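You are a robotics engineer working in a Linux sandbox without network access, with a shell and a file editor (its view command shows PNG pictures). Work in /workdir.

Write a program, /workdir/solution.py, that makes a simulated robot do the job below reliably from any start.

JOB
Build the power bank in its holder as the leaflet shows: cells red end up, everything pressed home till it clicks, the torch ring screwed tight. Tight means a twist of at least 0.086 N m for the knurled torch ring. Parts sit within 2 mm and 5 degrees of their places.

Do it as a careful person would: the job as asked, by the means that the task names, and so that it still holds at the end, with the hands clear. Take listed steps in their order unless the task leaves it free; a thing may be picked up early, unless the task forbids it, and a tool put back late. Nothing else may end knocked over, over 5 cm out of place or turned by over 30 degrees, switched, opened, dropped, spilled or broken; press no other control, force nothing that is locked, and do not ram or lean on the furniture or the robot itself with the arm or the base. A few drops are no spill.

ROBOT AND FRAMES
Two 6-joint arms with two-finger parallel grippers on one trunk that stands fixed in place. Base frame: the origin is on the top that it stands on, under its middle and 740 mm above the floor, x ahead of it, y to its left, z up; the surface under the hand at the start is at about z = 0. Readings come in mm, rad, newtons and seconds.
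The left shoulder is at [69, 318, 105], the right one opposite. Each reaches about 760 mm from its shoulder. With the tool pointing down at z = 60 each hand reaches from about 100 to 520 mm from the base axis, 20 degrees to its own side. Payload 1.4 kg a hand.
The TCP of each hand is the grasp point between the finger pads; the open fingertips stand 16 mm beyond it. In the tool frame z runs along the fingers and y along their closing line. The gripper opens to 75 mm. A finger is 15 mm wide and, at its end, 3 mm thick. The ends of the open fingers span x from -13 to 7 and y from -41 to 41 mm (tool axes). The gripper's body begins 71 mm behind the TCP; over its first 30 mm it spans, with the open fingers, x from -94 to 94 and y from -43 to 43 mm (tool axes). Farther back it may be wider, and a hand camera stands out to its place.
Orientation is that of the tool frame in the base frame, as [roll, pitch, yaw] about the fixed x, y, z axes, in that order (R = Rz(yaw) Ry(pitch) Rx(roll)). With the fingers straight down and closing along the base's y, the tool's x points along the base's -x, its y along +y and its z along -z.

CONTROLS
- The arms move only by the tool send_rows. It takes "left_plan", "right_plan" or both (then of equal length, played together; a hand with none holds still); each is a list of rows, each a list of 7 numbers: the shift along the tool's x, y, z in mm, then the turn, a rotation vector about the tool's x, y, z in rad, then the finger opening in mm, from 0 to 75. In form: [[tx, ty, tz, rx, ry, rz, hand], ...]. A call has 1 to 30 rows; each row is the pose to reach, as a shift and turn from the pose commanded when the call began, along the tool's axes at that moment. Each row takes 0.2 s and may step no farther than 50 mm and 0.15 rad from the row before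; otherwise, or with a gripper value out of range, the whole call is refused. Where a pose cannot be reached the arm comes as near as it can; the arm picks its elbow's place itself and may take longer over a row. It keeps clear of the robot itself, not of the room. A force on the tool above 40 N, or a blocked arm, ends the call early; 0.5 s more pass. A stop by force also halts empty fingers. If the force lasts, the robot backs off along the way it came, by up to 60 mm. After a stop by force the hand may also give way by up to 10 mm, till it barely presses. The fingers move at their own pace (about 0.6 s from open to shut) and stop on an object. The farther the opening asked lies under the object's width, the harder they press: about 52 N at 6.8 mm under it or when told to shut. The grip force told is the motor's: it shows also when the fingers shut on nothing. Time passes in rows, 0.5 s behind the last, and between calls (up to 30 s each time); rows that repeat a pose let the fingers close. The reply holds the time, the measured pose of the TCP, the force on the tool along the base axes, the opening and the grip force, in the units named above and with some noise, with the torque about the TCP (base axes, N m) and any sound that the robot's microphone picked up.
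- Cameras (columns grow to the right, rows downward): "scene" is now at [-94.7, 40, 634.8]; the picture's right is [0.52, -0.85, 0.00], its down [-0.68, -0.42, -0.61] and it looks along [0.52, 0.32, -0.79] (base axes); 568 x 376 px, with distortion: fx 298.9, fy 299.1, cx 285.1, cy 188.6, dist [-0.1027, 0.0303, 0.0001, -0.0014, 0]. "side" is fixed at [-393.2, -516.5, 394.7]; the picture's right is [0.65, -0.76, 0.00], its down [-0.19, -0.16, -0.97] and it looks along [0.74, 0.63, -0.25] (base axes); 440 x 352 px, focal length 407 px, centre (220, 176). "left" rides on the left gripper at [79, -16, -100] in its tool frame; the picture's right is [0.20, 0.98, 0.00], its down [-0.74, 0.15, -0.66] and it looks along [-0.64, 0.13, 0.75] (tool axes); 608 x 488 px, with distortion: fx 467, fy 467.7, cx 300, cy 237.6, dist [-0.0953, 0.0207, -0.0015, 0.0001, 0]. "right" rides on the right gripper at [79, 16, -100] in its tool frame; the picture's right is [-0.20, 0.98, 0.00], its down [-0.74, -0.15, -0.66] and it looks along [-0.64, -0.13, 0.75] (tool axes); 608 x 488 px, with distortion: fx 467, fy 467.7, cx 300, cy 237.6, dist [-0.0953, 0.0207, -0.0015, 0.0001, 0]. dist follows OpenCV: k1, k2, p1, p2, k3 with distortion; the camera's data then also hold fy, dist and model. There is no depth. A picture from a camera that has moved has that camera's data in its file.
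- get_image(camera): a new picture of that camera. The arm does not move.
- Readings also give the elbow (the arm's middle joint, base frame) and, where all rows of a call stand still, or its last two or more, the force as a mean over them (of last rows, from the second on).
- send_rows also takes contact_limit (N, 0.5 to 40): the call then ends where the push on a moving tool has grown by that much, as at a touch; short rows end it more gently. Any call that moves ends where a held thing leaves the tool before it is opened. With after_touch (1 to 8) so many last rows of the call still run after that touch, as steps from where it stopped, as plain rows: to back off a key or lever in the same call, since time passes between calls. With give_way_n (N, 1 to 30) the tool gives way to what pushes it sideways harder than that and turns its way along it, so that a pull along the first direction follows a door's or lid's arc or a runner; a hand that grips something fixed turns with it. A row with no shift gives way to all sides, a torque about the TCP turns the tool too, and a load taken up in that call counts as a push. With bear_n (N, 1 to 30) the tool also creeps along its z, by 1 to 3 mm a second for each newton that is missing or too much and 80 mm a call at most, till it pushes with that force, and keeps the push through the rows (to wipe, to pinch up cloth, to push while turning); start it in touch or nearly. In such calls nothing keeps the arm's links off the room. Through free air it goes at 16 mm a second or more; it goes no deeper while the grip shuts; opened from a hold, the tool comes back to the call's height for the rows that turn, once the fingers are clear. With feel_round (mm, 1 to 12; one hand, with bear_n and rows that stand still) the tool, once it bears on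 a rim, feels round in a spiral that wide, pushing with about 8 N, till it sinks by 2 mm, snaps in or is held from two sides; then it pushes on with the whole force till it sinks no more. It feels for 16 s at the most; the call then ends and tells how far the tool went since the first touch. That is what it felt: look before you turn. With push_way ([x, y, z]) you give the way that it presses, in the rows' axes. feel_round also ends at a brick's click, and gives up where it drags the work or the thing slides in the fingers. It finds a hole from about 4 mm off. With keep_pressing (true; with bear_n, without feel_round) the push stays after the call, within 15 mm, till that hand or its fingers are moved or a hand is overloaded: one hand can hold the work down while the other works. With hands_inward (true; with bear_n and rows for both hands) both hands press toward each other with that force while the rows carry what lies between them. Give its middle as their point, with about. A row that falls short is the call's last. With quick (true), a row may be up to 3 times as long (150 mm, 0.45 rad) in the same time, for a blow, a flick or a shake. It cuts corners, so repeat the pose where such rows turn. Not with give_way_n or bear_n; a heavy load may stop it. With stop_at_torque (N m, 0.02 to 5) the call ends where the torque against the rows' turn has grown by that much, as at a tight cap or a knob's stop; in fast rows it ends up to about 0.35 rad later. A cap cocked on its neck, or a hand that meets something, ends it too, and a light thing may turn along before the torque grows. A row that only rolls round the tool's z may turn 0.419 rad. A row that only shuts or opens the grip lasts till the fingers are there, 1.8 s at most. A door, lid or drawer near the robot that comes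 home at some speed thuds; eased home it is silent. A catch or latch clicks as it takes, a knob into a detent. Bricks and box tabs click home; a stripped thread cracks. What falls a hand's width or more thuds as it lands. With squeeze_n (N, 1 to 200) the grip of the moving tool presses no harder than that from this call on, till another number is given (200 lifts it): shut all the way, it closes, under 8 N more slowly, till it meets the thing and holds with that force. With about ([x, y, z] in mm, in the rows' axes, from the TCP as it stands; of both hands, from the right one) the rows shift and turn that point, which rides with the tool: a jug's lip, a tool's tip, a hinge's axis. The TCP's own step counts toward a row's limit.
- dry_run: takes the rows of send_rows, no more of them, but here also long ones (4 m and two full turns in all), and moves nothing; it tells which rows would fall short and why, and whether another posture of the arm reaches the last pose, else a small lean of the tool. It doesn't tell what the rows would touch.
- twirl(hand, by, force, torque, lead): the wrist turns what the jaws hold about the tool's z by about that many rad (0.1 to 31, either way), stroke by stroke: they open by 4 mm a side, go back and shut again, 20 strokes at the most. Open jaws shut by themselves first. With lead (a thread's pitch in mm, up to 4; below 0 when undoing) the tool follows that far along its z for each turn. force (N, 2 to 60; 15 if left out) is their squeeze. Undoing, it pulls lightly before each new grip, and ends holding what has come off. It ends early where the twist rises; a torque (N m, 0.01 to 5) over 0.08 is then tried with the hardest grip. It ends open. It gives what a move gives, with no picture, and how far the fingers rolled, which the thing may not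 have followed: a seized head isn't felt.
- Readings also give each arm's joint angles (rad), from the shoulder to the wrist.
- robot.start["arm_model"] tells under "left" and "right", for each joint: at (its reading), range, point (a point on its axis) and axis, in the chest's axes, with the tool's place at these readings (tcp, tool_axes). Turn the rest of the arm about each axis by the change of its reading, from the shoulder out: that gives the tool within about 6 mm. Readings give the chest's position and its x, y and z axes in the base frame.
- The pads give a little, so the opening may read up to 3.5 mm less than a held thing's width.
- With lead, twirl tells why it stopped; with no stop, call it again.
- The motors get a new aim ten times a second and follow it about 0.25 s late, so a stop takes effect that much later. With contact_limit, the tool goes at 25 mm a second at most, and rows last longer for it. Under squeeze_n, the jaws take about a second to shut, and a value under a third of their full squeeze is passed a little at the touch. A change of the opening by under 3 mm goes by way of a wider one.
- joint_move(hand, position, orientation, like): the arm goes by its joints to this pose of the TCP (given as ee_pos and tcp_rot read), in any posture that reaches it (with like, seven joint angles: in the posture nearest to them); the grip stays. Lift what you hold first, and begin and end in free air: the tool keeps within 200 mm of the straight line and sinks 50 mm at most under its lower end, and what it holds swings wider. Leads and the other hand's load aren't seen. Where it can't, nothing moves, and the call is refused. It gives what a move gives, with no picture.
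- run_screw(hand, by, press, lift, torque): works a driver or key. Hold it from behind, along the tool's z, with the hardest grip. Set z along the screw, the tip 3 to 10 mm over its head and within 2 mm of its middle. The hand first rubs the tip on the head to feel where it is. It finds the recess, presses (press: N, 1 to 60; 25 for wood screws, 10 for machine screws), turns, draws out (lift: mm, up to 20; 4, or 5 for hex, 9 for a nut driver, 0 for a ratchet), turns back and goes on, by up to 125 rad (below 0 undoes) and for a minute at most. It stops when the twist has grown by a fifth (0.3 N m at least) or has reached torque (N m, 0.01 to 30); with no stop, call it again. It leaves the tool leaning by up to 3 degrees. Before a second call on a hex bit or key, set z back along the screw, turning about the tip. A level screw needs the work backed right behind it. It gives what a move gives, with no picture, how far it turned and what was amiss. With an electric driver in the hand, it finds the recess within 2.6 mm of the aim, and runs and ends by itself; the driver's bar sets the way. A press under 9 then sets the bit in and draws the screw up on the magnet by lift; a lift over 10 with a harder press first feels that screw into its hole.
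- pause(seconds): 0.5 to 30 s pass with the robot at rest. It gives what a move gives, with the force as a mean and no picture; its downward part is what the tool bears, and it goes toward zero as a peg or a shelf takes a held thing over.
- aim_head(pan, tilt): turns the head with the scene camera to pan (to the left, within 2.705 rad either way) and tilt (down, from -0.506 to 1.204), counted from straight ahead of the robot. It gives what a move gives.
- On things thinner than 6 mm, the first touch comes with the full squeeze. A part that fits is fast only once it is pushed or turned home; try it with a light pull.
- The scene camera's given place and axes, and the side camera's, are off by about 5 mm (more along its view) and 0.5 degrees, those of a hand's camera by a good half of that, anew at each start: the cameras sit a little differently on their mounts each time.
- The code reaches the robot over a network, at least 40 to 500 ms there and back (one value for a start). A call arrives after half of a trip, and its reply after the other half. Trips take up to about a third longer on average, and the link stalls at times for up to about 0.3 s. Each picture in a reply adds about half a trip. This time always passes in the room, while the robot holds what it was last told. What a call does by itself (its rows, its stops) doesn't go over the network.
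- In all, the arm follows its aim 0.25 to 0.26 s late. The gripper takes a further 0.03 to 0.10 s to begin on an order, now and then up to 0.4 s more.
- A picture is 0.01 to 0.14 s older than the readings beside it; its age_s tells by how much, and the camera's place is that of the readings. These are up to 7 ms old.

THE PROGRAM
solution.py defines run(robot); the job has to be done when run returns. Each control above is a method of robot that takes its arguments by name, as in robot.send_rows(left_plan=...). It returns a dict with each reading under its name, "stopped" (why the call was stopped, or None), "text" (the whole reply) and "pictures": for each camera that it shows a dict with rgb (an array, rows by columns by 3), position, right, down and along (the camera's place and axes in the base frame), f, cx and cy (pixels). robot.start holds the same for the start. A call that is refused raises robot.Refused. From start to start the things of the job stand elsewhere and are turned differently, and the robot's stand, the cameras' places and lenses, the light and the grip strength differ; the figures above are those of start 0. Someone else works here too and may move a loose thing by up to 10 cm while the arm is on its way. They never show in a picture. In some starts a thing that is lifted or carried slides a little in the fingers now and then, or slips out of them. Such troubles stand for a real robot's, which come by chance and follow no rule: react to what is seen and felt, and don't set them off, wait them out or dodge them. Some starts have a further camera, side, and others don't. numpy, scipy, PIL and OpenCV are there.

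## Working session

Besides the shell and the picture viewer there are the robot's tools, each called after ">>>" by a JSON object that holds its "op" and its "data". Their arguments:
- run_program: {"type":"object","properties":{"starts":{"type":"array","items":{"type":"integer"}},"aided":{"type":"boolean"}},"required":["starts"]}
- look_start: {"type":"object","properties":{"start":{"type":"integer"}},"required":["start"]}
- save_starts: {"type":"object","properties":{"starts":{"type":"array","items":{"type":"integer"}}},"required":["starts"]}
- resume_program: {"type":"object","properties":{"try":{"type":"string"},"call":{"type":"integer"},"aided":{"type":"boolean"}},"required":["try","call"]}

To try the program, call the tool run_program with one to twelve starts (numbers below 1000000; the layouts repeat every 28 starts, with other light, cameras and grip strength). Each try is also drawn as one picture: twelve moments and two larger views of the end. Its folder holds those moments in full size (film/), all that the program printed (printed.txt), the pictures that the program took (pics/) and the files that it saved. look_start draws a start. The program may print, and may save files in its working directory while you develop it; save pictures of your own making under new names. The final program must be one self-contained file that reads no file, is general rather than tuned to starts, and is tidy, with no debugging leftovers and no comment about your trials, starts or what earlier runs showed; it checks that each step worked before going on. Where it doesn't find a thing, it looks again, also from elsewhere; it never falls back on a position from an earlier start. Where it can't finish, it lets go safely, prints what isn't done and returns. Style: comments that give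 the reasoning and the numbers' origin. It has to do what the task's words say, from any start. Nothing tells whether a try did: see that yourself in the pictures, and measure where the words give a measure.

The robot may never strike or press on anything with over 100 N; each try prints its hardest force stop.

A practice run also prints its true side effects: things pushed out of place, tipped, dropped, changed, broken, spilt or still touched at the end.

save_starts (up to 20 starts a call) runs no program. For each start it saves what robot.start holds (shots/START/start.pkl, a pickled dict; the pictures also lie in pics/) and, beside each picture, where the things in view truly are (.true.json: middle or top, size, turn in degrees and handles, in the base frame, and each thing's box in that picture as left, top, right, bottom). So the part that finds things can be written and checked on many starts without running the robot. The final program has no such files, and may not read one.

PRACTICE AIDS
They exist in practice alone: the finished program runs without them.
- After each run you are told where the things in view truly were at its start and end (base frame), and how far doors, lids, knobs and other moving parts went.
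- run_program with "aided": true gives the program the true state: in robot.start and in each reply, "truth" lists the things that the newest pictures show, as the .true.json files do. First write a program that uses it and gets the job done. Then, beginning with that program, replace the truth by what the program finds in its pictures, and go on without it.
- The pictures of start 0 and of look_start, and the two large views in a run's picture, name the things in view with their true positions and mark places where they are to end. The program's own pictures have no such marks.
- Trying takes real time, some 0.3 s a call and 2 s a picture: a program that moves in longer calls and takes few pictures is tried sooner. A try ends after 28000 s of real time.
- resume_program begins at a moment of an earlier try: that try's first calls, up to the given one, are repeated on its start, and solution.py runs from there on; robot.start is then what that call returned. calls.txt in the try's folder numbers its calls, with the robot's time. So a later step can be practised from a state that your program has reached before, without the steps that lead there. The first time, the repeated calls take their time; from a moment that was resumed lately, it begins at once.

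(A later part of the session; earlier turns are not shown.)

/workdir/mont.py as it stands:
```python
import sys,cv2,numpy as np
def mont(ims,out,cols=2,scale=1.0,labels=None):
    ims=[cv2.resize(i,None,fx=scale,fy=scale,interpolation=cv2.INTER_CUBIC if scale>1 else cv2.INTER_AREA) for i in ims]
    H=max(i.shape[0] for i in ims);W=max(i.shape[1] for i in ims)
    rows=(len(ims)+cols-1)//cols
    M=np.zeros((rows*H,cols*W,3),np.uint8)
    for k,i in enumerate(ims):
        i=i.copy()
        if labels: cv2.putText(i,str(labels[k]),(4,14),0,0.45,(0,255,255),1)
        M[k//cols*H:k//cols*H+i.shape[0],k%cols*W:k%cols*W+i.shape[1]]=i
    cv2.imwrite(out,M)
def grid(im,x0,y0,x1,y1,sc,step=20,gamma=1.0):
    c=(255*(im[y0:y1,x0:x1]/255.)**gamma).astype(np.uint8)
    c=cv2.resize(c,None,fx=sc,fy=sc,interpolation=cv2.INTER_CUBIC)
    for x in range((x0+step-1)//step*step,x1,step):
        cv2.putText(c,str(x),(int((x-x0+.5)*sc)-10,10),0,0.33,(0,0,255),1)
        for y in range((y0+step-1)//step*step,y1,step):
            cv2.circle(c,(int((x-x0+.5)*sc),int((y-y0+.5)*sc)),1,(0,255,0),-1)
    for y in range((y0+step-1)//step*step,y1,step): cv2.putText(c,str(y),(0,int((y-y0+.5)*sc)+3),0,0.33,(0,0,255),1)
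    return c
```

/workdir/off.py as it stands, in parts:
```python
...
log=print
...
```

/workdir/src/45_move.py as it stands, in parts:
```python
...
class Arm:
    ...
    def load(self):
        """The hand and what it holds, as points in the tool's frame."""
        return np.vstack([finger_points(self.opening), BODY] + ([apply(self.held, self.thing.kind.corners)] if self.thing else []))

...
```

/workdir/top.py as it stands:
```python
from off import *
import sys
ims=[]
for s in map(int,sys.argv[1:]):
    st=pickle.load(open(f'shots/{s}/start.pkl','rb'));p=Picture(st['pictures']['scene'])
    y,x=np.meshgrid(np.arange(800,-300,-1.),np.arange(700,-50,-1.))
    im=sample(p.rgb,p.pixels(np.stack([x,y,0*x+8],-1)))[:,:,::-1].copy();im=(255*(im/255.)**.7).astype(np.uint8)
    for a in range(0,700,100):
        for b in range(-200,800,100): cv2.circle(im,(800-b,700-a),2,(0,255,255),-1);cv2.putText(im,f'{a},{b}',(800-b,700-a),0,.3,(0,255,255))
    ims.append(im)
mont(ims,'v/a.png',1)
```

```bash
cd /workdir && cat src/55_bench.py src/50_find.py
```

```text
# ----------------------------------------------------------------------------
# The work bench: where the holder and the parts are.
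# ----------------------------------------------------------------------------
class Bench:
    # The hand's views of the holder for calibrating: the tool's yaw, outward lean and sideways lean (degrees)
    # and the camera's distance. They turn each wrist joint both ways and keep the fingers above the parts.
    VANTAGES = ((-90, 0, 0, 250), (-50, 15, 10, 260), (0, 0, -15, 240), (0, 5, 10, 270), (50, -12, 0, 225),
                (100, 10, 10, 240), (80, 0, 0, 225))

    def __init__(self, robot):
        self.robot = robot
        self.arms = [Arm(robot, hand) for hand in ARM_BASE]
        self.lenses = {}  # a picture of each hand, to tell what it would see from elsewhere
        self.calibration = None
        self.busy = None  # the arm that is not parked
        self.things = []  # the loose parts and the racks
        self.blocks = []  # the tray's blocks, as boxes
        self.built = []  # the parts in the holder, with their poses in its frame

    @property
    def holder(self):
        return self.calibration.holder

    @property
    def stack(self):
        """The height of the work in the holder, with 7 mm for the pins, sockets or neck on its top part."""
        return max([19.0] + [thing.pose[2, 3] + thing.kind.size[2] + 7 for thing in self.built])

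    @property
    def ceiling(self):
        """The height above which the hand and its load may cross: the tallest part, the sleeve, stands 80 high."""
        return max(95.0, self.stack + 12)

    def work_edges(self, eye):
        """The edges of the holder and of the large parts in it, less what they hide of each other."""
        owners = [(None, holder_edges(eye))]
        for thing in self.built:
            if thing.merit and thing.kind in (GREY_SPACER, ORANGE_SPACER, SLEEVE, COVER):
                edges, R = thing.kind.edges(apply(inv(thing.pose), eye)), thing.pose[:3, :3]
                owners.append((thing, np.c_[apply(thing.pose, edges[:, :3]), edges[:, 3:6] @ R.T, edges[:, 6:9] @ R.T, edges[:, 9:]]))
        return np.vstack([edges[~self.behind(eye, edges[:, :3], [thing.box for thing in self.built if thing is not owner])]
                          for owner, edges in owners])

    @staticmethod
    def behind(eye, points, boxes):
        """Which points these boxes hide from the eye."""
        found = np.zeros(len(points), bool)
        for pose, size in boxes:
            found |= hidden(apply(inv(pose), eye), apply(inv(pose), points), np.multiply(size, (-0.5, -0.5, 0)), np.multiply(size, (0.5, 0.5, 1)))
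        return found

    def park(self):
        if self.busy:
            self.busy.travel(PARKED, self.ceiling)
        self.busy = None

    def use(self, arm):
        """One arm works at a time."""
        if arm is not self.busy:
            self.park()
        self.busy = arm

    def travel(self, arm, q, opening=None):
        self.use(arm)
        if not arm.travel(q, self.ceiling, opening):
            raise Trouble("the robot itself is in the way")

    def visit(self, arm, q):
        """A picture from the posture q, or None if the robot itself is in the way."""
        self.use(arm)
        return arm.look() if arm.travel(q, self.ceiling, OPEN) else None

    def find_holder(self):
        for arm in self.arms:
            arm.learn_aim(rise=15)
            self.travel(arm, PARKED)
            self.busy, self.lenses[arm] = None, arm.look()
        pan = self.robot.start["head pan, tilt"][0]
        for aside in (0.0, -0.6, 0.6):
            self.robot.aim_head(pan=pan + aside, tilt=0.98)
            for guess in find_holders(Picture(self.robot.get_image(camera="scene")["pictures"]["scene"]))[:2]:
                for arm in self.arms:
                    arm.model.set(0 * arm.model.errors)
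                self.calibration = Calibration([arm.model for arm in self.arms], guess)
                self.arms.sort(key=lambda arm: arm.outward(guess)[1])
                if self.calibrate(self.arms[0]):
                    # The other arm joins in only where it is near enough to look at the holder.
                    if self.arms[1].outward(guess)[1] > 540 or not self.calibrate(self.arms[1]):
                        del self.arms[1]
                    return
        raise Trouble("the holder was not found")

    def calibrate(self, arm):
        """Looks at the holder from several sides, first from high up. Tells whether it is there."""
        middle = apply(self.holder, [(0, 0, HOLDER_TOP)])
        corners = apply(self.holder, [(x, y, HOLDER_TOP) for x in (-75, 0, 75) for y in (-40, 0, 40)])
        if not any(self.view_holder(*view) for views in self.overviews(corners, [arm], 2) for view in views):
            return False
        way = arm.outward(self.holder)[0]
        for yaw, out, side, distance in self.VANTAGES:
            T = turn(2, np.arctan2(way[1], way[0])) @ turn(1, -out * DEG) @ turn(0, side * DEG) @ turn(2, yaw * DEG) @ DOWN
            ahead = apply(T @ arm.model.mount, [(0, -0.22 * distance, distance)])  # in the picture's free half
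            T = shift(*(middle - ahead)[0]) @ T
            T = shift(*way * max(0, 175 - arm.outward(T @ WRIST)[1])) @ T  # keeps the wrist off the arm itself
            if arm.room(T) > -0.3:
                self.view_holder(arm, arm.aloft(arm.leaning(T), self.ceiling, finger_points(OPEN)))
        log("errors", arm.hand, (arm.model.errors / arm.model.SIGMA).round(1), vec(self.holder))  #D
        return True

    def view_holder(self, arm, q):
        """Adds a picture of the fingers and the holder to the calibration. Tells whether the holder was in it."""
        picture, calibration = self.visit(arm, q), self.calibration
        if picture is None:
            return False
        first = not any(model is arm.model for model, *_ in calibration.holder_views)
        masked, picture.clear = picture.clear, np.ones_like(picture.clear)
        J = twists(inv(arm.model.mount))
        fit = Fit(picture, lambda eye: finger_edges(OPEN), inv(arm.model.mount), J.T @ spread(2, 2, 3, 0.3, 0.3, 0.3) @ J,
                  (20, 16, 12, 8, 5, 3, 2) if first else (6, 3, 2))
        if fit.share > 0.5:
            calibration.finger_views.append((arm.model, fit))
        fingers = fit.share  #D
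        picture.clear = masked
        guess, prior = calibration.prior(arm.model, arm.q)
        offsets = np.arange(-32, 33, 8) if first else (-8, 0, 8)
        fit = max((Fit(picture, holder_edges, guess, prior / 4, (14, 8, 5, 3, 2), guess @ shift(x, y))
                   for x in offsets for y in offsets), key=lambda fit: fit.count)
        keep(arm, picture, "holder", fit=fit.pose)  #D
        log("cal", round(fingers, 2), round(fit.share, 2), fit.count, vec(inv(guess) @ fit.pose))  #D
        if fit.share < 0.62 or fit.count < 40:
            return False
        calibration.holder_views.append((arm.model, arm.q, fit))
        calibration.solve(3)
        return True

    def lookouts(self, arm):
        """Postures in which the hand's camera looks down from 300 to 400 mm, near the arm or farther out.
        Toward the middle the head's post ends the swing."""
        inward = -1 if arm.hand == "left" else 1
        postures = ((-12, 17, 0, 22), (-12, 17, 0, 0), (2, -10, 14, 22), (8, -32, 30, 22))
        for swing, (shoulder, elbow, lean, roll), side in itertools.product(range(-119, 78, 7), postures, (-1, 1)):
            q = np.array([inward * swing, shoulder, elbow, -lean - shoulder - elbow, roll * side, -90 * side]) * DEG
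            if (roll or swing > 60) and self.clearance(apply(arm.model.tool(q), BODY), self.fixtures()) > 45:
                yield q

    def overviews(self, points, arms, rounds):
        """Rounds of few lookouts (arm and joints); with each round every point is seen from one place more."""
        choices, shown = [], []
        for arm in arms:
            lens = self.lenses[arm]
            margin = cv2.distanceTransform(np.pad(lens.clear, 1).astype(np.uint8), cv2.DIST_L2, 3)
            for q in self.lookouts(arm):
                P = apply(inv(arm.model.tool(q) @ arm.model.mount), points)
                inside = sample(margin, lens.project(P)[None] + 1)[0]
                choices.append((arm, q))
                shown.append((inside > 30) * (P[:, 2] < 520) * (1 + inside / 3000))
        shown, wanted = np.array(shown), np.zeros(len(points))
        for _ in range(rounds):
            wanted, picked = wanted + 1, []
            while (shown @ (wanted > 0)).max() > 0.004 * len(points):
                best = (shown @ (wanted > 0)).argmax()
                wanted, shown[best] = wanted - (shown[best] > 0), 0
                picked.append(choices[best])
            yield sorted(picked, key=lambda view: (view[0] is not self.busy, view[1][5], view[1][0] * view[1][5]))

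    def fixtures(self):
        """What stands in the room, as boxes (pose and size; round if as long as wide): the head's post, which leans back,
        the arms' bases, the leaflet on its stand behind the holder, and the nearest that the walls were seen to come."""
        x, y = self.holder[:2, 3]
        return [(shift(5, 0), (115, 115, 50)), (shift(10, 0) @ turn(1, -0.2), (70, 70, 700)),
                *[(shift(*base[:2]), (100, 100, 140)) for base in ARM_BASE.values()],
                (shift(x + 270, y + 35) @ turn(1, 0.2) @ shift(200), (400, 490, 900)),
                (shift(x + 620, y), (400, 3000, 900)), (shift(x, y + 750), (3000, 400, 900))]

    def holder_boxes(self):
        return [(self.holder, (150, 80, 15)), (self.holder, (117, 54, self.stack))]

    def obstacles(self, *ignored):
        return self.fixtures() + self.holder_boxes() + self.blocks + [thing.box for thing in self.things if thing not in ignored]

    @staticmethod
    def clearance(points, boxes):
        """The least distance of the points from the boxes; below 0 inside one."""
        least = np.inf
        for pose, size in boxes:
            out = abs(apply(inv(pose), points) - (0, 0, size[2] / 2))
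            out = np.c_[np.hypot(*out.T[:2]), out[:, 2]] - np.array(size[1:]) / 2 if size[0] == size[1] else out - np.array(size) / 2
            least = min(least, (np.linalg.norm(np.maximum(out, 0), axis=1) + np.minimum(out.max(1), 0)).min())
        return least

    def zone(self):
        """Points all over the stretch of table on which the job's parts may lie."""
        x, y = self.holder[:2, 3]
        points = np.array([(a, b, 30.0) for a in np.arange(-20, x + 330, 25) for b in np.arange(y - 420, y + 360, 25)])
        return points[np.min([np.linalg.norm(points[:, :2] - base[:2], axis=1) for base in [*ARM_BASE.values(), (0, 0)]], 0) > 70]

    def wanted(self, kind):
        return kind.count - sum(thing.kind is kind for thing in self.built)

    def known(self, kind):
        return [thing for thing in self.things if thing.kind is kind]

    def note(self, picture):
        """Brings the list of things up to date with a picture, and gives those that it shows."""
        shown = []
        for new in sorted(sightings(picture, [kind for kind in KINDS if self.wanted(kind)]), key=lambda thing: -thing.merit):
            if self.clearance([new.pose[:3, 3] * (1, 1, 0) + (0, 0, 7)], self.fixtures() + self.holder_boxes()) < 0:
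                continue  # the work itself, or a drawing on the leaflet
            same = [thing for thing in self.known(new.kind) if apart(thing.pose, new.pose) < 16 + new.kind.size[0] / 6]
            old = min(same, key=lambda thing: apart(thing.pose, new.pose), default=None)
            if old is None:
                self.things.append(new)
            elif old not in shown and new.weight > 0.5 * old.weight:
                old.pose, old.weight, old.merit = new.pose, new.weight, max(old.merit, new.merit)
            shown.append(old or new)
        for thing in [thing for thing in self.things if thing not in shown and thing.kind is not RACK]:
            top = apply(thing.pose, thing.kind.corners[thing.kind.corners[:, 2] > 0] * (1.3, 1.3, 1))
            clear = picture.sees(picture.pixels(top), 15) & ~self.behind(picture.pose[:3, 3], top, self.obstacles(thing))
            if clear.all() and 60 < apply(inv(picture.pose), top)[:, 2].mean() < 270:
                self.things.remove(thing)  # it would be in plain view, so it is gone
        for kind in KINDS:  # of two rivals the one stays that is clearly the better, or else the one just seen
            if kind is not CELL:
                for thing in sorted(self.known(kind), key=lambda thing: -thing.merit - 0.1 * (thing in shown))[kind.count:]:
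                    self.things.remove(thing)
        return [thing for thing in shown if thing in self.things]

    def survey(self, points, rounds, enough):
        """Looks over these points of the table, round by round, till enough() says so."""
        for views in self.overviews(points, self.arms, rounds):
            for view in views:
                picture = self.visit(*view)
                if picture:
                    self.note(picture)
                    keep(view[0], picture, "survey")  #D
            if enough():
                break

    def take_stock(self):
        self.survey(self.zone(), 2, lambda: all(len(self.known(kind)) >= kind.count for kind in KINDS))
        # The tray's three blocks stand in a row, 74 mm apart, with the contact plates on the first two.
        for blue, red in itertools.product(self.known(BLUE_PLATE), self.known(RED_PLATE)):
            if abs(apart(blue.pose, red.pose) - 74) < 12:
                side = np.sign((inv(blue.pose) @ red.pose)[1, 3])
                tray = flat(*red.pose[:2, 3], 0, yaw_of(blue.pose) + wrap(yaw_of(red.pose) - yaw_of(blue.pose), np.pi) / 2)
                self.blocks = [(tray, (140, 214, 3)), (tray @ shift(0, 74 * side), (44, 24, 12))]

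    def search(self, kind, near):
        """Looks for a thing that is missing: first round the place where it last was, then everywhere."""
        zone = self.zone()
        for points, rounds in ((zone[np.linalg.norm((zone - near[:3, 3])[:, :2], axis=1) < 125], 2), (zone, 3)):
            if len(points) and not self.known(kind):
                self.survey(points, rounds, lambda: self.known(kind))

    def fix(self, arm, picture):
        """Corrects the arm's pose by a picture of the work."""
        prior = self.calibration.prior(arm.model, arm.q)[1] / 4 if arm.sure is None else arm.sure
        guess = inv(picture.pose) @ self.holder
        fit = max((Fit(picture, self.work_edges, guess, prior, reaches) for reaches in ((4, 3, 2), (10, 6, 4, 3, 2))), key=lambda fit: fit.count)
        keep(arm, picture, "fix", fit=fit.pose, built=[(t.kind.name, t.pose) for t in self.built])  #D
        log(" fix", round(fit.share, 2), fit.count, vec(inv(guess) @ fit.pose), "sd", np.sqrt(np.diag(np.linalg.inv(fit.info + prior)))[:3])  #D
        if fit.count > 8 and fit.share > 0.45 + 3 / fit.count:
            if arm.sure is None and fit.count > 20:
                self.calibration.holder_views.append((arm.model, arm.q, fit))
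                self.calibration.solve(1)
            arm.local = self.holder @ inv(arm.model.tool(arm.q) @ arm.model.mount @ fit.pose)
            arm.sure = np.linalg.inv(np.linalg.inv(prior + fit.info) + self.calibration.expect(arm.model, arm.q)[2])
            picture.pose = arm.pose @ arm.model.mount


# ----------------------------------------------------------------------------
# Finding things in a picture.
# ----------------------------------------------------------------------------
def peaks(score, least, apart):
    """Rows and columns of the local maxima above least, the highest first."""
    top = (score > least) & (score == cv2.dilate(score, np.ones((apart, apart), np.uint8)))
    return sorted(zip(*np.nonzero(top)), key=lambda at: -score[at])


def find_holders(picture):
    """Poses at which the scene picture may show the holder, the likeliest first: a white frame
    that is brighter on all four sides than both the black foot in it and the mat round it."""
    step = 3.0  # mm, about a pixel
    y, x = np.meshgrid(np.arange(-750, 750, step), np.arange(100, 600, step))
    uv = picture.pixels(np.stack([x, y, np.full(x.shape, HOLDER_TOP)], -1))
    blue = np.log(sample(picture.smooth, uv)[..., 2] + 12)
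    v, u = np.meshgrid(*[np.arange(-36, 37) * step] * 2)
    yaws, scores = np.arange(0, 180, 6) * DEG, []
    for yaw in yaws:
        a, b = u * np.cos(yaw) + v * np.sin(yaw), v * np.cos(yaw) - u * np.sin(yaw)

        def mean(where):
            return cv2.filter2D(blue, -1, where.astype(np.float32) / where.sum())

        foot = np.maximum(*[mean((abs(a - s * 27) < 26) & (abs(b) < 20)) for s in (-1, 1)])
        frame = np.array([mean((abs(a - s * 68) < 5) & (abs(b) < 24)) for s in (-1, 1)]
                         + [mean((abs(b - s * 35) < 4) & (abs(a) < 60)) for s in (-1, 1)])
        mat = np.array([mean((abs(a - s * 90) < 7) & (abs(b) < 30)) for s in (-1, 1)]
                       + [mean((abs(b - s * 56) < 7) & (abs(a) < 60)) for s in (-1, 1)])
        scores.append(np.minimum(0.7 * (frame.min(0) - foot), np.median(frame - mat, 0)) * picture.sees(uv))
    scores = np.array(scores, np.float32)
    found = []
    for at in peaks(scores.max(0), 0.2, 21)[:4]:
        guess = inv(picture.pose) @ flat(x[at], y[at], 0, yaws[scores.argmax(0)[at]])
        fit = Fit(picture, holder_edges, guess, spread(4, 4, 0.1, 0.1, 0.1, 4), (3, 2))
        T = picture.pose @ fit.pose
        found.append((scores.max(0)[at] * fit.share, flat(T[0, 3], T[1, 3], 0, yaw_of(T))))
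        log("holder?", vec(found[-1][1]), round(scores.max(0)[at], 2), round(fit.share, 2))  #D
    return [T for _, T in sorted(found, key=lambda pair: -pair[0])]


class TopView:
    """A picture laid out on a level grid, in which the edges of a thing are sought at every place and turn."""

    def __init__(self, picture, step):
        self.picture, self.step, self.levels, self.maps = picture, step, {}, {}
        u, v = np.meshgrid(np.linspace(0, picture.width, 5), np.linspace(0, 0.83 * picture.height, 5))
        shown = np.vstack([picture.on_plane(np.c_[u.ravel(), v.ravel()], z)[:, :2] for z in (0, 65)])
        shown = np.clip(shown, picture.pose[:2, 3] - 420, picture.pose[:2, 3] + 420)
        low, high = shown.min(0) - 20, shown.max(0) + 20
        self.y, self.x = np.meshgrid(np.arange(low[1], high[1], step), np.arange(low[0], high[0], step))

    def level(self, z):
        """The slopes along x and y of the colours' logarithms on the plane at height z, over two steps of the grid."""
        if z not in self.levels:
            uv = self.picture.pixels(np.stack([self.x, self.y, np.full(self.x.shape, z)], -1))
            log = np.log(sample(self.picture.smooth, uv) + 12)
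            shown = cv2.erode(self.picture.sees(uv).astype(np.float32), None)[..., None]
            self.levels[z] = [cv2.Sobel(log, -1, 1 - k, k, scale=0.25) * shown for k in (1, 0)]
        return self.levels[z]

    def edge_map(self, z, colour, sector, border):
        """How well (0 to 100) an edge of this colour shows within a step of each place, facing one of 16 ways."""
        key = (round(z / 3) * 3, tuple(colour), border)
        if key not in self.maps:
            gx, gy = (slope @ np.float32(colour if colour.any() else 4 * BRIGHT) for slope in self.level(key[0]))
            strength, way = cv2.cartToPolar(-gx, -gy)
            strength = np.uint8(np.clip(250 * strength - 30, 0, 100))
            way = np.uint8(np.rint(way * 32 / np.pi))
            period = 64 if colour.any() else 32
            self.maps[key] = [np.pad(cv2.dilate(strength * ((way + np.uint8(67 - 4 * k)) % period <= 6), None), border).astype(np.uint16)
                              for k in range(16)]
        return self.maps[key][sector % 16]

    def search(self, kind, most):
        """The level poses at which the most of a kind's edges show."""
        border, (rows, columns) = int(np.linalg.norm(kind.size[:2]) / 2 / self.step) + 2, self.x.shape
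        yaws = [0.0] if kind.round else np.arange(0, np.pi, 4 * self.step / kind.size[0])
        scores = np.zeros((len(yaws), rows, columns), np.uint16)
        for score, yaw in zip(scores, yaws):
            places = np.rint(apply(turn(2, yaw), kind.template[:, :3]) / self.step).astype(int) + border
            sectors = np.rint((np.arctan2(kind.template[:, 7], kind.template[:, 6]) + yaw) * 8 / np.pi).astype(int)
            for edge, (i, j, _), sector in zip(kind.template, places, sectors):
                score += self.edge_map(edge[2] + kind.rests[0], edge[9:], sector, border)[i:i + rows, j:j + columns]
        best = cv2.GaussianBlur(scores.max(0).astype(np.float32), (0, 0), 0.7) / (100 * len(kind.template))
        return [flat(self.x[at], self.y[at], kind.rests[0], yaws[scores[:, at[0], at[1]].argmax()])
                for at in peaks(best, 0.15, int(kind.size[1] / self.step))[:most]]


class Thing:
    """A thing on the table. merit says how surely it is one, weight how well its pose is known."""

    def __init__(self, kind, pose, merit=1.0, weight=0.0):
        self.kind, self.pose, self.merit, self.weight = kind, pose, merit, weight
        self.tries = 0  # how often it was gone for in vain

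    @property
    def box(self):
        return self.pose, self.kind.size


def leeway(kind, height=2.0):
    """How far a thing's pose may be from a guess at it. Only the board is likely to lean on something."""
    return spread(8, 8, 6, 6, 6, 4) if kind is BOARD else spread(5, 5, height, 1, 1, 3)


def sightings(picture, kinds):
    """The things of these kinds in a hand's picture. Other things that look alike fit by up to 0.6 of their edges."""
    views = {False: TopView(picture, 2.0), True: TopView(picture, 1.0)}
    for kind in kinds:
        for T in views[kind.round].search(kind, kind.count + 3):
            eye = picture.pose[:3, 3]
            guesses = [shift(*(T[:3, 3] - eye) * (z - T[2, 3]) / (T[2, 3] - eye[2])) @ T for z in kind.rests]
            fit = max((Fit(picture, kind.edges, inv(picture.pose) @ U, leeway(kind), (5, 3, 2) if kind.round else (10, 6, 3, 2))
                       for U in guesses), key=lambda fit: fit.count)
            whole = fit.count / len(kind.edges(inv(fit.pose)[:3, 3]))
            if fit.share > 0.62 and whole > 0.45:
                yield Thing(kind, picture.pose @ fit.pose, (2 * fit.share + whole) / 3, whole ** 2 / np.linalg.norm(fit.pose[:3, 3]))
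```

```bash
cd /workdir && cat src/30_parts.py dev/base.py dev/top.py sq.sh; sed -n 1,60p src/10_kin.py
```

```text
# ----------------------------------------------------------------------------
# The things. Each one's frame lies in the middle of its underside, with x along its length.
# Sizes were measured in the hand cameras' pictures, with the cells' pitch of 21 mm as the scale.
# ----------------------------------------------------------------------------
ANY, BRIGHT = np.zeros(3), np.ones(3) / 3
BLUE, RED, GREEN = np.array([-1.0, 0, 1]), np.array([1.0, -1, 0]), np.array([-0.7, 1, -0.3])
GRID = [(21.0 * i, 10.5 * j) for j in (-1, 1) for i in range(-2, 3)]
HOLDER_TOP = 12.0


def rectangle(x, y, z, length, width, colour, count):
    return [line((*a + (x, y), z), (*b + (x, y), z), (*out, 0), colour, max(2, round(count * np.linalg.norm(b - a) / length)))
            for a, b, out, _ in sides(length, width, 0.8)]


def can_sides(eye, radius, low, high, colour, count):
    """The two lines along which the eye grazes an upright cylinder."""
    if np.hypot(*eye[:2]) < 1.5 * radius:
        return []
    toward, aside = np.arctan2(eye[1], eye[0]), np.arccos(radius / np.hypot(*eye[:2]))
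    outs = [np.array([np.cos(a), np.sin(a), 0]) for a in (toward - aside, toward + aside)]
    return [line(radius * out + (0, 0, low), radius * out + (0, 0, high), out, colour, count) for out in outs]


def holder_edges(eye):
    """The white plate, its four screws and the black foot with its rim."""
    top = HOLDER_TOP
    edges = box_outline(eye, 149.85, 80.08, None, top, 6, 2 * BRIGHT + BLUE)
    edges += box_outline(eye, 116.6, 53.8, top, None, 4, -BRIGHT)
    for a, b, out, count in sides(111.2, 48.2, 3):
        if (a - eye[:2]) @ out > 0.62 * (eye[2] - top):
            edges.append(line((*a, top + 6.24), (*b, top + 6.24), (*out, 0), -BRIGHT, count))
    for a, b, out, count in sides(116.6, 53.8, 4):
        if 0 < (a - eye[:2]) @ out < 0.3 * (eye[2] - top):
            edges.append(line((*a, top), (*b, top), (*out, 0), -BRIGHT, count))
    return np.vstack(edges + [circle(x, y, top + 2.58, 1.8, -2 * BRIGHT, 10) for x in (-66.93, 66.93) for y in (-29.97, 29.97)])


def blue_edges(eye):
    return np.vstack(box_outline(eye, 106.1, 43.15, 0, 2, 2, 1.5 * BLUE) + [circle(x, y, 2, 6, -1.5 * BLUE, 12) for x, y in GRID])


def grey_edges(eye):
    """The outline and the far half of each hole's rim, behind which the shaded wall shows."""
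    holes = [circle(x, y, 10, 9.3, -4 * BRIGHT, 12, np.arctan2(y - eye[1], x - eye[0]), 3.0) for x, y in GRID]
    return np.vstack(box_outline(eye, 106.8, 44, 0, 10, 2, ANY) + holes)


def orange_edges(eye):
    return np.vstack(box_outline(eye, 106.8, 43.8, 0, 10, 3, -1.5 * BLUE) + [circle(x, y, 10, 4, BLUE, 12) for x, y in GRID])


def red_edges(eye):
    strips = [edge for y in (-10.5, 10.5) for edge in rectangle(0, y, 2, 92.35, 6.3, -1.5 * RED, 16)]
    return np.vstack(box_outline(eye, 99.6, 37.55, 0, 2, 2, 1.5 * RED) + strips)


def board_edges(eye):
    """The green plate, its lamp and its two chips, less what its two sockets hide."""
    edges = box_outline(eye, 97.7, 35.7, 4.4, 6, 2, 2 * GREEN) + [circle(0, 0, 6.5, 3.1, BRIGHT, 12)]
    for at in np.array([(18, 9, 0), (-18, -9, 0)]):
        edges += [edge[1::len(edge) // 4] + np.r_[at, np.zeros(9)] for edge in box_outline(eye - at, 9, 9, 6, 7.5, 1, -2 * GREEN)]
    edges = np.vstack(edges)
    for x in (-40, 40):
        edges = edges[~hidden(eye, edges[:, :3], (x - 4.5, -8, 6), (x + 4.5, 8, 15))]
    return edges


def sleeve_edges(eye):
    """The outline, with the two upright corners that the eye grazes."""
    edges = box_outline(eye, 115.7, 52.7, 0, 80, 4, 1.5 * BLUE)
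    for way in np.array([(-1, -1), (-1, 1), (1, -1), (1, 1)]):
        if (eye[:2] * way > (57.85, 26.35)).sum() == 1:
            corner = np.r_[way * (55.85, 24.35), np.zeros(10)]
            grazed = sorted(can_sides(eye - corner[:3], 2, 3, 77, 1.5 * BLUE, 16), key=lambda edge: edge[0, 6:8] @ way)
            edges += [edge + corner for edge in grazed[1:]]
    return np.vstack(edges)


def cover_edges(eye):
    """The outline, the windows for the sockets and the neck's bore."""
    windows = [edge for x in (-40.1, 40.1) for edge in rectangle(x, 0, 10.6, 8.5, 15.9, ANY, 3)]
    return np.vstack(box_outline(eye, 116, 52.75, 6.6, 10.6, 5, ANY) + windows + [circle(0, 0, 18, 10.06, -3 * BRIGHT, 32)])


def reflector_edges(eye):
    """Both sides of the bright rim; the rest mirrors the room. From afar the lens blurs the rim to some 3 pixels."""
    half = max(0.71, np.linalg.norm(eye) / 330)
    return np.vstack([circle(0, 0, 10, 9.33 + half, 4 * BRIGHT, 32), circle(0, 0, 10, 9.33 - half, -4 * BRIGHT, 32)])


def ring_edges(eye):
    toward = np.arctan2(eye[1], eye[0])
    return np.vstack([circle(0, 0, 12, 15.7, 1.5 * RED, 24, toward + np.pi, 3.0), circle(0, 0, 0, 15.7, 1.5 * RED, 20, toward, 2.4),
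                      circle(0, 0, 12, 8.8, -1.5 * RED, 20, toward, 3.4)] + can_sides(eye, 15.7, 1, 11, 1.5 * RED, 4))


def cell_top_edges(eye):
    """The white disc in its thin green rim, whose colour is lost from afar."""
    return circle(0, 0, 64, 7.42, -2.5 * GREEN + BRIGHT * (np.linalg.norm(eye) > 280), 32)


def cell_edges(eye):
    """The top and the red band. The glossy sides mirror the room, so they only serve to tell a cell from afar."""
    toward, edges = np.arctan2(eye[1], eye[0]), [cell_top_edges(eye)]
    if np.hypot(*eye[:2]) > 9 + 0.25 * (eye[2] - 64):
        edges.append(circle(0, 0, 54.57, 8.83, RED, 12, toward, 1.9))
        edges += can_sides(eye, 8.7, 20, 40, 4 * GREEN, 10) if np.linalg.norm(eye) > 280 else [circle(0, 0, 62.22, 8.83, -RED, 12, toward, 2)]
    return np.vstack(edges)


def held_cell_edges(eye):
    """In the air the cell's foot shows too, and tells how it hangs."""
    return np.vstack([cell_edges(eye), circle(0, 0, 0, 9, 4 * GREEN, 24, np.arctan2(eye[1], eye[0]), 2.6)])


def rack_edges(eye):
    holes = [circle(x, 0, 18, 9.74, -2 * BRIGHT, 8, np.arctan2(eye[1], eye[0] - x), 3.0) for x in range(-80, 81, 40)]
    return np.vstack(box_outline(eye, 199.8, 30.4, None, 18, 4, 2 * BRIGHT + BLUE) + box_outline(eye, 199.8, 30.4, 0, None, 4, ANY) + holes)


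class Kind:
    """A kind of thing: its edges, its size, how high over its underside the fingertips take it,
    the heights at which it may rest, and how many of it the job has."""

    def __init__(self, name, edges, size, tip=None, rests=(0,), count=1):
        self.name, self.edges, self.size = name, edges, np.array(size, float)
        self.tip, self.rests, self.count = tip, rests, count
        self.round = size[0] == size[1]
        if self.round:
            self.corners = np.vstack([circle(0, 0, z, size[0] / 2, ANY, 12)[:, :3] for z in (0, size[2])])
        else:
            self.corners = np.array([(x, y, z) for x in np.linspace(-0.5, 0.5, 7) for y in (-0.5, 0, 0.5) for z in (0, 1)]) * size
        every = np.unique(np.vstack([edges(np.array([x, y, 300.0])) for x in (-150, 150) for y in (-150, 150)]).round(3), axis=0)
        self.template = every[every[:, 5] == 0][::max(1, len(every) // 90)]  # the level edges, as seen from all sides


BLUE_PLATE = Kind("blue contact plate", blue_edges, (107, 44, 2), -2, (12, 0))  # on a block of the tray, or on the table
GREY_SPACER = Kind("grey cell spacer", grey_edges, (107, 44, 10), 5.7)
CELL = Kind("cell", cell_edges, (18, 18, 65), 58.5, (4, 0), 10)  # in a rack, or on the table
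ORANGE_SPACER = Kind("orange cell spacer", orange_edges, (107, 44, 10), 2.5)
RED_PLATE = Kind("red contact plate", red_edges, (100, 38, 2), -2, (12, 0))
BOARD = Kind("board", board_edges, (98, 36, 7), 1.5, (3,))  # on anything
SLEEVE = Kind("sleeve", sleeve_edges, (116, 53, 80), 35)
COVER = Kind("cover", cover_edges, (116, 53, 11), 6)
REFLECTOR = Kind("reflector", reflector_edges, (20, 20, 10), 4.5)
RING = Kind("torch ring", ring_edges, (32, 32, 12), 3.5)
RACK = Kind("rack", rack_edges, (200, 31, 18), count=2)
KINDS = (BLUE_PLATE, ORANGE_SPACER, RED_PLATE, BOARD, SLEEVE, GREY_SPACER, COVER, RACK, CELL, RING, REFLECTOR)


import pickle,os,time,traceback
cv2.setNumThreads(1)
np.set_printoptions(precision=2,suppress=True,linewidth=250)
LOG=[];VIEWS=[]
def log(*a):
    with open('log.txt','a') as f: print(*a,file=f)
def vec(T): return to_vec(T)*[1,1,1,1/DEG,1/DEG,1/DEG]
class Rec:
    def __init__(s,robot,n0=0): s.r=robot;s.start=robot.start;s.Refused=robot.Refused;s.n=n0
    def __getstate__(s): return {'n':s.n}
    def __setstate__(s,d): s.__dict__.update(d)
    def __getattr__(s,n):
        if n.startswith('__'): raise AttributeError(n)
        def f(**k):
            r=getattr(s.r,n)(**k);s.n+=1
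            LOG.append((s.n,n,{a:b for a,b in k.items() if 'plan' not in a},{a:b for a,b in r.items() if a not in('pictures','text')}))
            ex={a:b for a,b in r.items() if not a.startswith(('left_','right_','chest','head','stops so')) and a not in('pictures','text','truth','clock','taken') and 'joints allow' not in a and b}
            if ex: log('   #',s.n,n,str(ex)[:330])
            return r
        return f
def keep(arm,p,tag,**k):
    if not hasattr(p,'jpg'): p.jpg=cv2.imencode('.jpg',p.rgb[:,:,::-1],[cv2.IMWRITE_JPEG_QUALITY,96,cv2.IMWRITE_JPEG_SAMPLING_FACTOR,cv2.IMWRITE_JPEG_SAMPLING_FACTOR_444])[1]
    VIEWS.append(dict(tag=tag,n=arm.robot.n,jpg=p.jpg,focal=p.focal,centre=p.centre,dist=p.dist,pose=p.pose,clear=cv2.imencode('.png',p.clear.astype(np.uint8))[1],q=arm.q,width=arm.width,hand=arm.hand,mount=arm.model.mount,**k))
def truly(T,kind):
    for l in LOG[::-1]:
        if l[1]=='get_image': return [(t['centre'],t['yaw'],t['tilt']) for t in l[3].get('truth',[]) if {'cover':'top','cell':'lithium'}.get(kind.name,kind.name) in t['name'] and np.linalg.norm(np.array(t['centre'][:2])-T[:2,3])<(14 if kind is CELL else 60)]
def run(robot):
    import sys,types
    m=types.ModuleType('sol');m.__dict__.update(globals());sys.modules['sol']=m
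    for v in list(globals().values()):
        if isinstance(v,(type,types.FunctionType)) and v.__module__==__name__: v.__module__='sol'
    t=time.time()
    try: main(Rec(robot))
    except Exception: log(traceback.format_exc());print(traceback.format_exc()[-300:])
    finally: log('end',len(LOG),'calls',round(time.time()-t),'s, cpu',round(time.process_time()));pickle.dump((LOG,VIEWS),open('log.pkl','wb'))
def main(robot):
    Job(robot).work(STEPS[-4:])
#!/bin/bash
# sq.sh RUN from-regex to-regex [exclude-regex] [width]
sed -n "/$2/,/$3/p" runs/$1/log.txt | grep -vE "${4:-^$}" | sed -E 's/ +/ /g; s/([0-9]\.[0-9])[0-9]+/\1/g; s/\[ /[/g' | cut -c1-${5:-130}
import collections
import functools
import itertools

import numpy as np
import cv2
from scipy.spatial.transform import Rotation

# ----------------------------------------------------------------------------
# Poses. A pose is a 4 x 4 matrix, in mm.
# ----------------------------------------------------------------------------
DEG = np.pi / 180


def shift(x=0.0, y=0.0, z=0.0):
    T = np.eye(4)
    T[:3, 3] = x, y, z
    return T


def turn(axis, angle):
    """A turn about x, y or z (axis 0, 1, 2)."""
    i, j = (axis + 1) % 3, (axis + 2) % 3
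    T = np.eye(4)
    T[i, i] = T[j, j] = np.cos(angle)
    T[j, i] = np.sin(angle)
    T[i, j] = -T[j, i]
    return T


def from_vec(v):
    """The pose of a shift (first three numbers) and a rotation vector (last three)."""
    T = np.eye(4)
    T[:3, :3] = cv2.Rodrigues(np.array(v[3:6], float))[0]
    T[:3, 3] = v[:3]
    return T


def to_vec(T):
    return np.r_[T[:3, 3], Rotation.from_matrix(T[:3, :3]).as_rotvec()]


def inv(T):
    U = np.eye(4)
    U[:3, :3] = T[:3, :3].T
    U[:3, 3] = -T[:3, :3].T @ T[:3, 3]
    return U


def apply(T, points):
    return np.asarray(points, float) @ T[:3, :3].T + T[:3, 3]


def flat(x, y, z=0.0, yaw=0.0):
    """The pose of a thing that lies level."""
    return shift(x, y, z) @ turn(2, yaw)


def apart(T, U):
    """The level distance between two poses."""
```

```bash
cd /workdir && ./sq.sh 025_start3 '=== sleeve' '=== cover' ' fix| lined' 200 | head -50; echo ------; ./sq.sh 025_start0 '=== sleeve' 'XXXX' ' fix| lined|dry_run' 170 | head -70
```

```text
=== sleeve t 219.2 call 154
 inspect False [371.6 530.8 -6.1 -3.4 -2.4 90.8] moved [0. 0. 0.] things 21
 inspect True [516.7 34.2 2.3 -0.8 0.9 24.6] moved [2.1 -0.8 1.4 ] things 21
 grip 5.2 left [0. -6.7 36.7 -17.9 -9.9 1.5] 75.0 q [-25.5 48.9 -36.4 -27.4 -6.1 50.4]
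 close 0.9 60 [0.4 -3.6 2.1 -0.2 -0.6 -0.1]
 at [0.1 0.3 -1.0 1. 0.1 -0.1 ]
 held 0.8 41 [-1.4 0.8 2.5 1.0 -0.8 0.5] 52.5
 held 0.8 41 [-0.1 0.0 0.0 0.1 0.1 0.0] 52.5
 held 0.9 44 [-0.0 0.0 -0. 0.0 -0.0 -0.0] 52.5
 entered [-0.6 0.6 -3.2 1.2 0.1 0.1] False
 held 0.9 44 [-0.0 -0.1 -0. -0.0 0. -0.0] 52.5
 entered [0.6 0.5 -4.4 0.7 0.0 -0.0] False
 # 272 send_rows {'heard': 'snap'}
 pushed 14 [1.1 0.3 -0.0 0.6 -0.0 -0.0] True
 measure sleeve 0.8 [-1.1 0.5 0.5 0.3 1.2 -0.0] []
=== cover t 414.4 call 276
------
=== sleeve t 141.2 call 91
 inspect True [498.7 48.6 1.3 -2.4 0.9 77.7] moved [0.0 4.2 3.2] things 21
 grip 2.2 left [0. 3.9 35.3 10. 0. 0. ] 75.0 q [-33.9 49.6 -39.1 -20.9 0.8 -64.7]
 close 0.8 55 [-0.6 -1.5 -0.8 -0.8 1.5 0.1]
TROUBLE a pose is out of reach [('work', 1791), ('put_in', 1701), ('fetch', 1543), ('pick', 1423), ('straight', 783), ('joints', 696)]
 inspect True [497.6 47.0 -1.2 0.2 0.3 77.8] moved [0.3 -2.5 -1.6] things 21
 grip 2.8 left [0. -3.9 35.3 -10. 0. 0. ] 75.0 q [-24.7 43.9 -28.2 -24.5 0.3 105.8]
 close 0.9 61 [2.4 0.2 2.5 -0.9 1.3 0.0]
 at [-0.1 -0.3 1.8 0.0 -0.1 0.1]
 held 1.0 20 [0.2 1.5 2.3 2.7 -1. 0.3] 53.3
 held 0.7 15 [0.5 0.0 0.4 0.1 -0.4 -0.0] 52.9
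 held 1.0 20 [-0.7 0.0 -0.4 -0.0 0.4 0.0] 52.9
 entered [-0.4 1.3 -4.2 0.6 0.3 0. ] False
 held 1.0 21 [0.2 0.0 0.1 0.0 -0.1 -0.0] 52.9
 entered [0.0 -0.4 0.1 0.0 -0.1 -0.1] False
 MISSED
 held 1.0 21 [0.2 0.1 -0.3 0.0 -0.2 0.1] 52.8
 entered [0.1 0.4 -3.7 0.4 0.0 -0.1] False
 # 141 send_rows {'heard': 'snap'}
 pushed 14 [0.2 0.1 0. 0.4 0.0 -0.3] True
 measure sleeve 0.8 [-1.0 0.4 0.2 0.2 1.1 -0.1] []
=== cover t 234.1 call 145
 inspect True [501.9 402.8 0.8 -0.7 0.2 18.2] moved [-3.2 -1.7 -3.1] things 20
 grip 2.0 left [0. 0. 6.6 0. -10. 0. ] 69.0 q [14.6 44.0 -24.0 -29.0 -1.3 7.0]
 close 0.9 111 [-0.4 -0.0 -1.3 0.1 -0.4 -0.1 ]
 at [0.6 -0.1 1.8 0.0 0.2 0.1 ]
 held 0.9 98 [0.9 -0.0 -0.0 0.2 -0.3 -0.0] 52.0
 held 0.9 99 [-0.0 0.0 0.0 0.1 0.1 0.0] 52.0
 held 0.9 101 [0.1 0.0 -0.1 0.0 -0.0 -0.0] 52.0
 entered [-0.1 -0.2 -2.7 0.6 0.3 -0.0] False
 pushed 12 [-0.0 0.0 0.6 0.5 0.3 -0.1] False
 pushed 18.0 [-0.4 -0.2 0.6 0.5 0.4 -0.1] False
 # 174 send_rows {'heard': 'snap'}
 pressed [0.3 -0.7 106.4] to [0.1 -0.6 105.4] True
 measure cover 0.9 [-0.5 -0.1 1.3 -0.2 0.1 -0.2] []
=== reflector t 287.0 call 177
 make way reflector
 inspect False [556.9 163.4 -2.1 -0. 0.6 0.0] moved [0. 0. 0.] things 19
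 inspect True [550.8 165.7 -2.0 -0.1 -0.0 0. ] moved [-2.9 2.9 0.0] things 19
 grip 5.3 left [0. 0. 3.8 0. 10. 0. ] 36.0 q [-5.7 56.2 -41.7 -15.4 -11.7 99.1]
 close 0.6 40 [2.5 1.9 -6.8 -0.8 1.7 -1.4]
 at [2.7 -0.8 -4.7 0.2 0.4 0.1]
 held 0.5 26 [-1.9 1.1 0.2 1.4 1.3 -0.1] 18.2
 held 0.7 32 [-2.3 0.9 1.1 1.6 1.1 -0.2] 18.2
 held 0.7 32 [-0.1 0.1 0.2 0.4 0.2 -0.0] 18.2
 entered [-0.0 0.5 -3.6 1.6 -0.2 -0.1] False
 pressed [-1.0 -1.4 111.7] to [-1.8 0.6 107.3] False
 pressed [-0.1 -0.3 110.1] to [-1.1 2.1 107.3] False
 measure reflector 1.0 [1.2 0.4 1.7 -0.2 -0.1 0. ] [([315.0, 330.0, 103.0], 106.0, 0)]
 pressed [0.0 0.6 107.3] to [0.0 0.7 107.1] False
 pressed [-0.4 -0.7 107.2] to [-1.1 -1.1 106.9] False
 measure reflector 1.0 [0.6 0.4 2. -0.1 -0.0 0. ] [([315.0, 330.0, 103.0], 107.0, 0)]
 grip 5.3 left [0. 0. 3.8 0. 10. 0. ] 36.0 q [24.4 -7. 25.1 -18.8 -11.3 98.5]
 close 0.6 39 [1.5 0.8 -4.9 -0.0 1.9 -0.1 ]
 at [0.9 -0.3 -3.3 -0.0 0.0 0.1]
TROUBLE the fingers missed the reflector [('work', 1791), ('put_in', 1724), ('pick', 1432)]
 make way reflector
TROUBLE the reflector cannot be gripped where it lies [('work', 1791), ('put_in', 1701), ('fetch', 1539), ('make_way', 1524)]
 make way reflector
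TROUBLE the reflector cannot be gripped where it lies [('work', 1791), ('put_in', 1701), ('fetch', 1539), ('make_way', 1524)]
 make way reflector
TROUBLE the reflector cannot be gripped where it lies [('work', 1791), ('put_in', 1701), ('fetch', 1539), ('make_way', 1524)]
 make way reflector
TROUBLE the reflector cannot be gripped where it lies [('work', 1791), ('put_in', 1701), ('fetch', 1539), ('make_way', 1524)]
Traceback (most recent call last):
 File "solution.py", line 1834, in run
 try: main(Rec(robot))
 ~~~~^^^^^^^^^^^^
 File "solution.py", line 1838, in main
 Job(robot).work(STEPS[-4:])
```

```bash
cd /workdir; grep -n -i -A22 "^start 0\|^0 " dump.txt | head -40
```

```text
(no output)
```

```bash
cd /workdir && ls runs/025_start3 runs/025_start3/film | head -40; cat off.py; cat show.py; grep -n "stop\|thud" runs/025_start3/log.txt | head
```

```text
runs/025_start3:
calls.txt
film
film.png
log.pkl
log.txt
pics
printed.txt
solution.py
things.pkl

runs/025_start3/film:
00_0s.png
01_21s.png
02_53s.png
03_79s.png
04_102s.png
05_131s.png
06_180s.png
07_226s.png
08_291s.png
09_366s.png
10_483s.png
11_571s.png
import glob
for _f in sorted(glob.glob('/workdir/src/*.py'))+['/workdir/dev/base.py']: exec(compile(open(_f).read(),_f,'exec'))
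from mont import *
from scipy.optimize import least_squares
log=print
def getlog(run): return pickle.load(open(glob.glob(f'/workdir/runs/{run}')[0]+'/log.pkl','rb'))
def topic(v):
    p=Picture.__new__(Picture);p.rgb=v['rgb'] if 'rgb' in v else cv2.imdecode(v['jpg'],1)[:,:,::-1].copy();p.height,p.width=p.rgb.shape[:2];p.focal,p.centre,p.dist,p.pose=v['focal'],v['centre'],v['dist'],v['pose']
    p.smooth=cv2.GaussianBlur(p.rgb.astype(np.float32),(0,0),0.7);p.clear=(np.unpackbits(v['clear']).reshape(p.height,p.width) if 'rgb' in v else cv2.imdecode(v['clear'],0))>0;p.v=v;return p
def pics(run,tag=None): return [topic(v) for v in getlog(run)[1] if tag is None or v['tag'].startswith(tag)]
def draw(p,shape,T,fit=None,sc=2,size=None,crop=True):
    uv=p.project(apply(T,shape(inv(T)[:3,3])[:,:3]))
    lo=np.clip(uv.min(0)-15,0,[p.width-10,p.height-10]);hi=np.clip(uv.max(0)+15,lo+10,[p.width,p.height])
    if not crop: lo=np.zeros(2);hi=np.array([p.width,p.height])
    if size: sc=size/(hi-lo).max()
    im=p.rgb[:,:,::-1].copy();im[~p.clear]=im[~p.clear]*0.7+[40,0,0]
    im=cv2.resize(im,None,fx=sc,fy=sc,interpolation=cv2.INTER_CUBIC)
    for u in uv: cv2.circle(im,tuple(np.rint(((u+.5)*sc-.5)*16).astype(int).tolist()),16,(255,0,255),-1,cv2.LINE_AA,4)
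    if fit is not None and fit.count:
        for u in p.project(apply(T,fit.points)): cv2.circle(im,tuple(np.rint(((u+.5)*sc-.5)*16).astype(int).tolist()),16,(0,255,255),-1,cv2.LINE_AA,4)
    lo=lo*sc;hi=hi*sc
    return im[int(lo[1]):int(hi[1]),int(lo[0]):int(hi[0])][::-1,::-1].copy()
_s=open('/workdir/shapes_dev.py').read();exec(_s[_s.index('def shapefit'):])

class Mock:
    """kinematic stand-in for checking the code's flow"""
    Refused=ValueError
    def __init__(s,n=0):
        s.start=pickle.load(open(f'/workdir/shots/{n}/start.pkl','rb'));s.r={k:v for k,v in s.start.items() if k not in('pictures','arm_model','text')};s.n=0;s.rows=0
    def put(s,h,T,like=None):
        q=least_squares(lambda q:to_vec(inv(T)@tool_at(h,q))*[1,1,1,200,200,200],read_joints(s.r,h)).x;g=1 if h=='left' else -1
        if (q<JOINT_LOW).any() or (q>JOINT_HIGH).any(): print('LIMIT',q/DEG)
        s.r[h+'_ee_pos']=T[:3,3];s.r[h+'_tcp_rot']=Rotation.from_matrix(T[:3,:3]).as_euler('xyz');s.r[h+'_joint angles']=[-g*q[0],q[1],0,q[2]+np.pi/2,q[3]+np.pi/2,g*q[4]+np.pi/2,g*q[5]]
    def joint_move(s,hand,position,orientation,like):
        s.put(hand,read_pose({'a_ee_pos':position,'a_tcp_rot':orientation},'a'));return dict(s.r,stopped=None)
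    def send_rows(s,**k):
        h='left' if 'left_plan' in k else 'right';T=P=read_pose(s.r,h)
        for r in k[h+'_plan']:
            U=T@from_vec(r);v=to_vec(inv(P)@U);P=U;s.rows+=1
            if np.linalg.norm(v[:3])>50 or np.linalg.norm(v[3:])>.15: print('REFUSED',v)
            s.put(h,U)
        return dict(s.r,stopped=None)
    def get_image(s,camera): return {'pictures':s.start['pictures']}
    def aim_head(s,**k): return {}
    def dry_run(s,**k): return {}
def bench(H,cls=None):
    b=(cls or Bench)(Rec(Mock()))
    for arm in b.arms: arm.learn_aim(15);b.lenses[arm]=arm.look()
    b.calibration=Calibration([a.model for a in b.arms],H);b.arms.sort(key=lambda a:a.outward(H)[1]);return b
from off import *
import sys
run=sys.argv[1];V=getlog(run)[1];size=int(sys.argv[3]) if len(sys.argv)>3 else 500
s=sys.argv[2]
if s.startswith('#'):
    a,b=(list(map(int,s[1:].split('-')))*2)[:2];sel=[i for i,v in enumerate(V) if a<=v['n']<=b]
else: sel=eval(s)
crop=len(sys.argv)>4 and 'c' in sys.argv[4];plain=len(sys.argv)>4 and 'p' in sys.argv[4]
ims=[];lab=[];seen=set()
for i in sel:
    v=V[i]
    if plain and v['n'] in seen: continue
    seen.add(v['n']);p=topic(v);lab.append(f"{i%len(V)} {v['tag']} #{v['n']}")
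    K={k.name:k for k in KINDS}
    if 'fit' in v and not plain:
        if v['tag']=='fix':
            b=Bench.__new__(Bench);b.built=[Thing(K[n],T) for n,T in v['built']];sh=b.work_edges
        else: sh=holder_edges if v['tag']=='holder' else K[v['tag']].edges
        ims.append(draw(p,sh,v['fit'],None,size=size,crop=crop))
    else: ims.append(cv2.resize(p.rgb[::-1,::-1,::-1],None,fx=size/608,fy=size/608))
mont(ims,'v/a.png',min(int(sys.argv[5]) if len(sys.argv)>5 else 3,len(ims)),1,lab)
```

```bash
cd /workdir && python3 - <<'E'
import pickle,numpy as np
from off import *
L,V=pickle.load(open('runs/025_start3/log.pkl','rb'))
last=None
for l in L:
    if l[1]=='get_image':
        t=[(t['name'][:12],t['centre'],t.get('tilt')) for t in l[3].get('truth',[]) if 'sleeve' in t['name'] or 'housing' in t['name'] or ('lithium' in t['name'] and (np.hypot(t['centre'][0]-367,t['centre'][1]-142)<5 or t['tilt']>10))]
        if t and t!=last: print(l[0],l[3]['clock'],t); last=t
E
```

```text
Traceback (most recent call last):
  File "<stdin>", line 8, in <module>
KeyError: 'clock'
```

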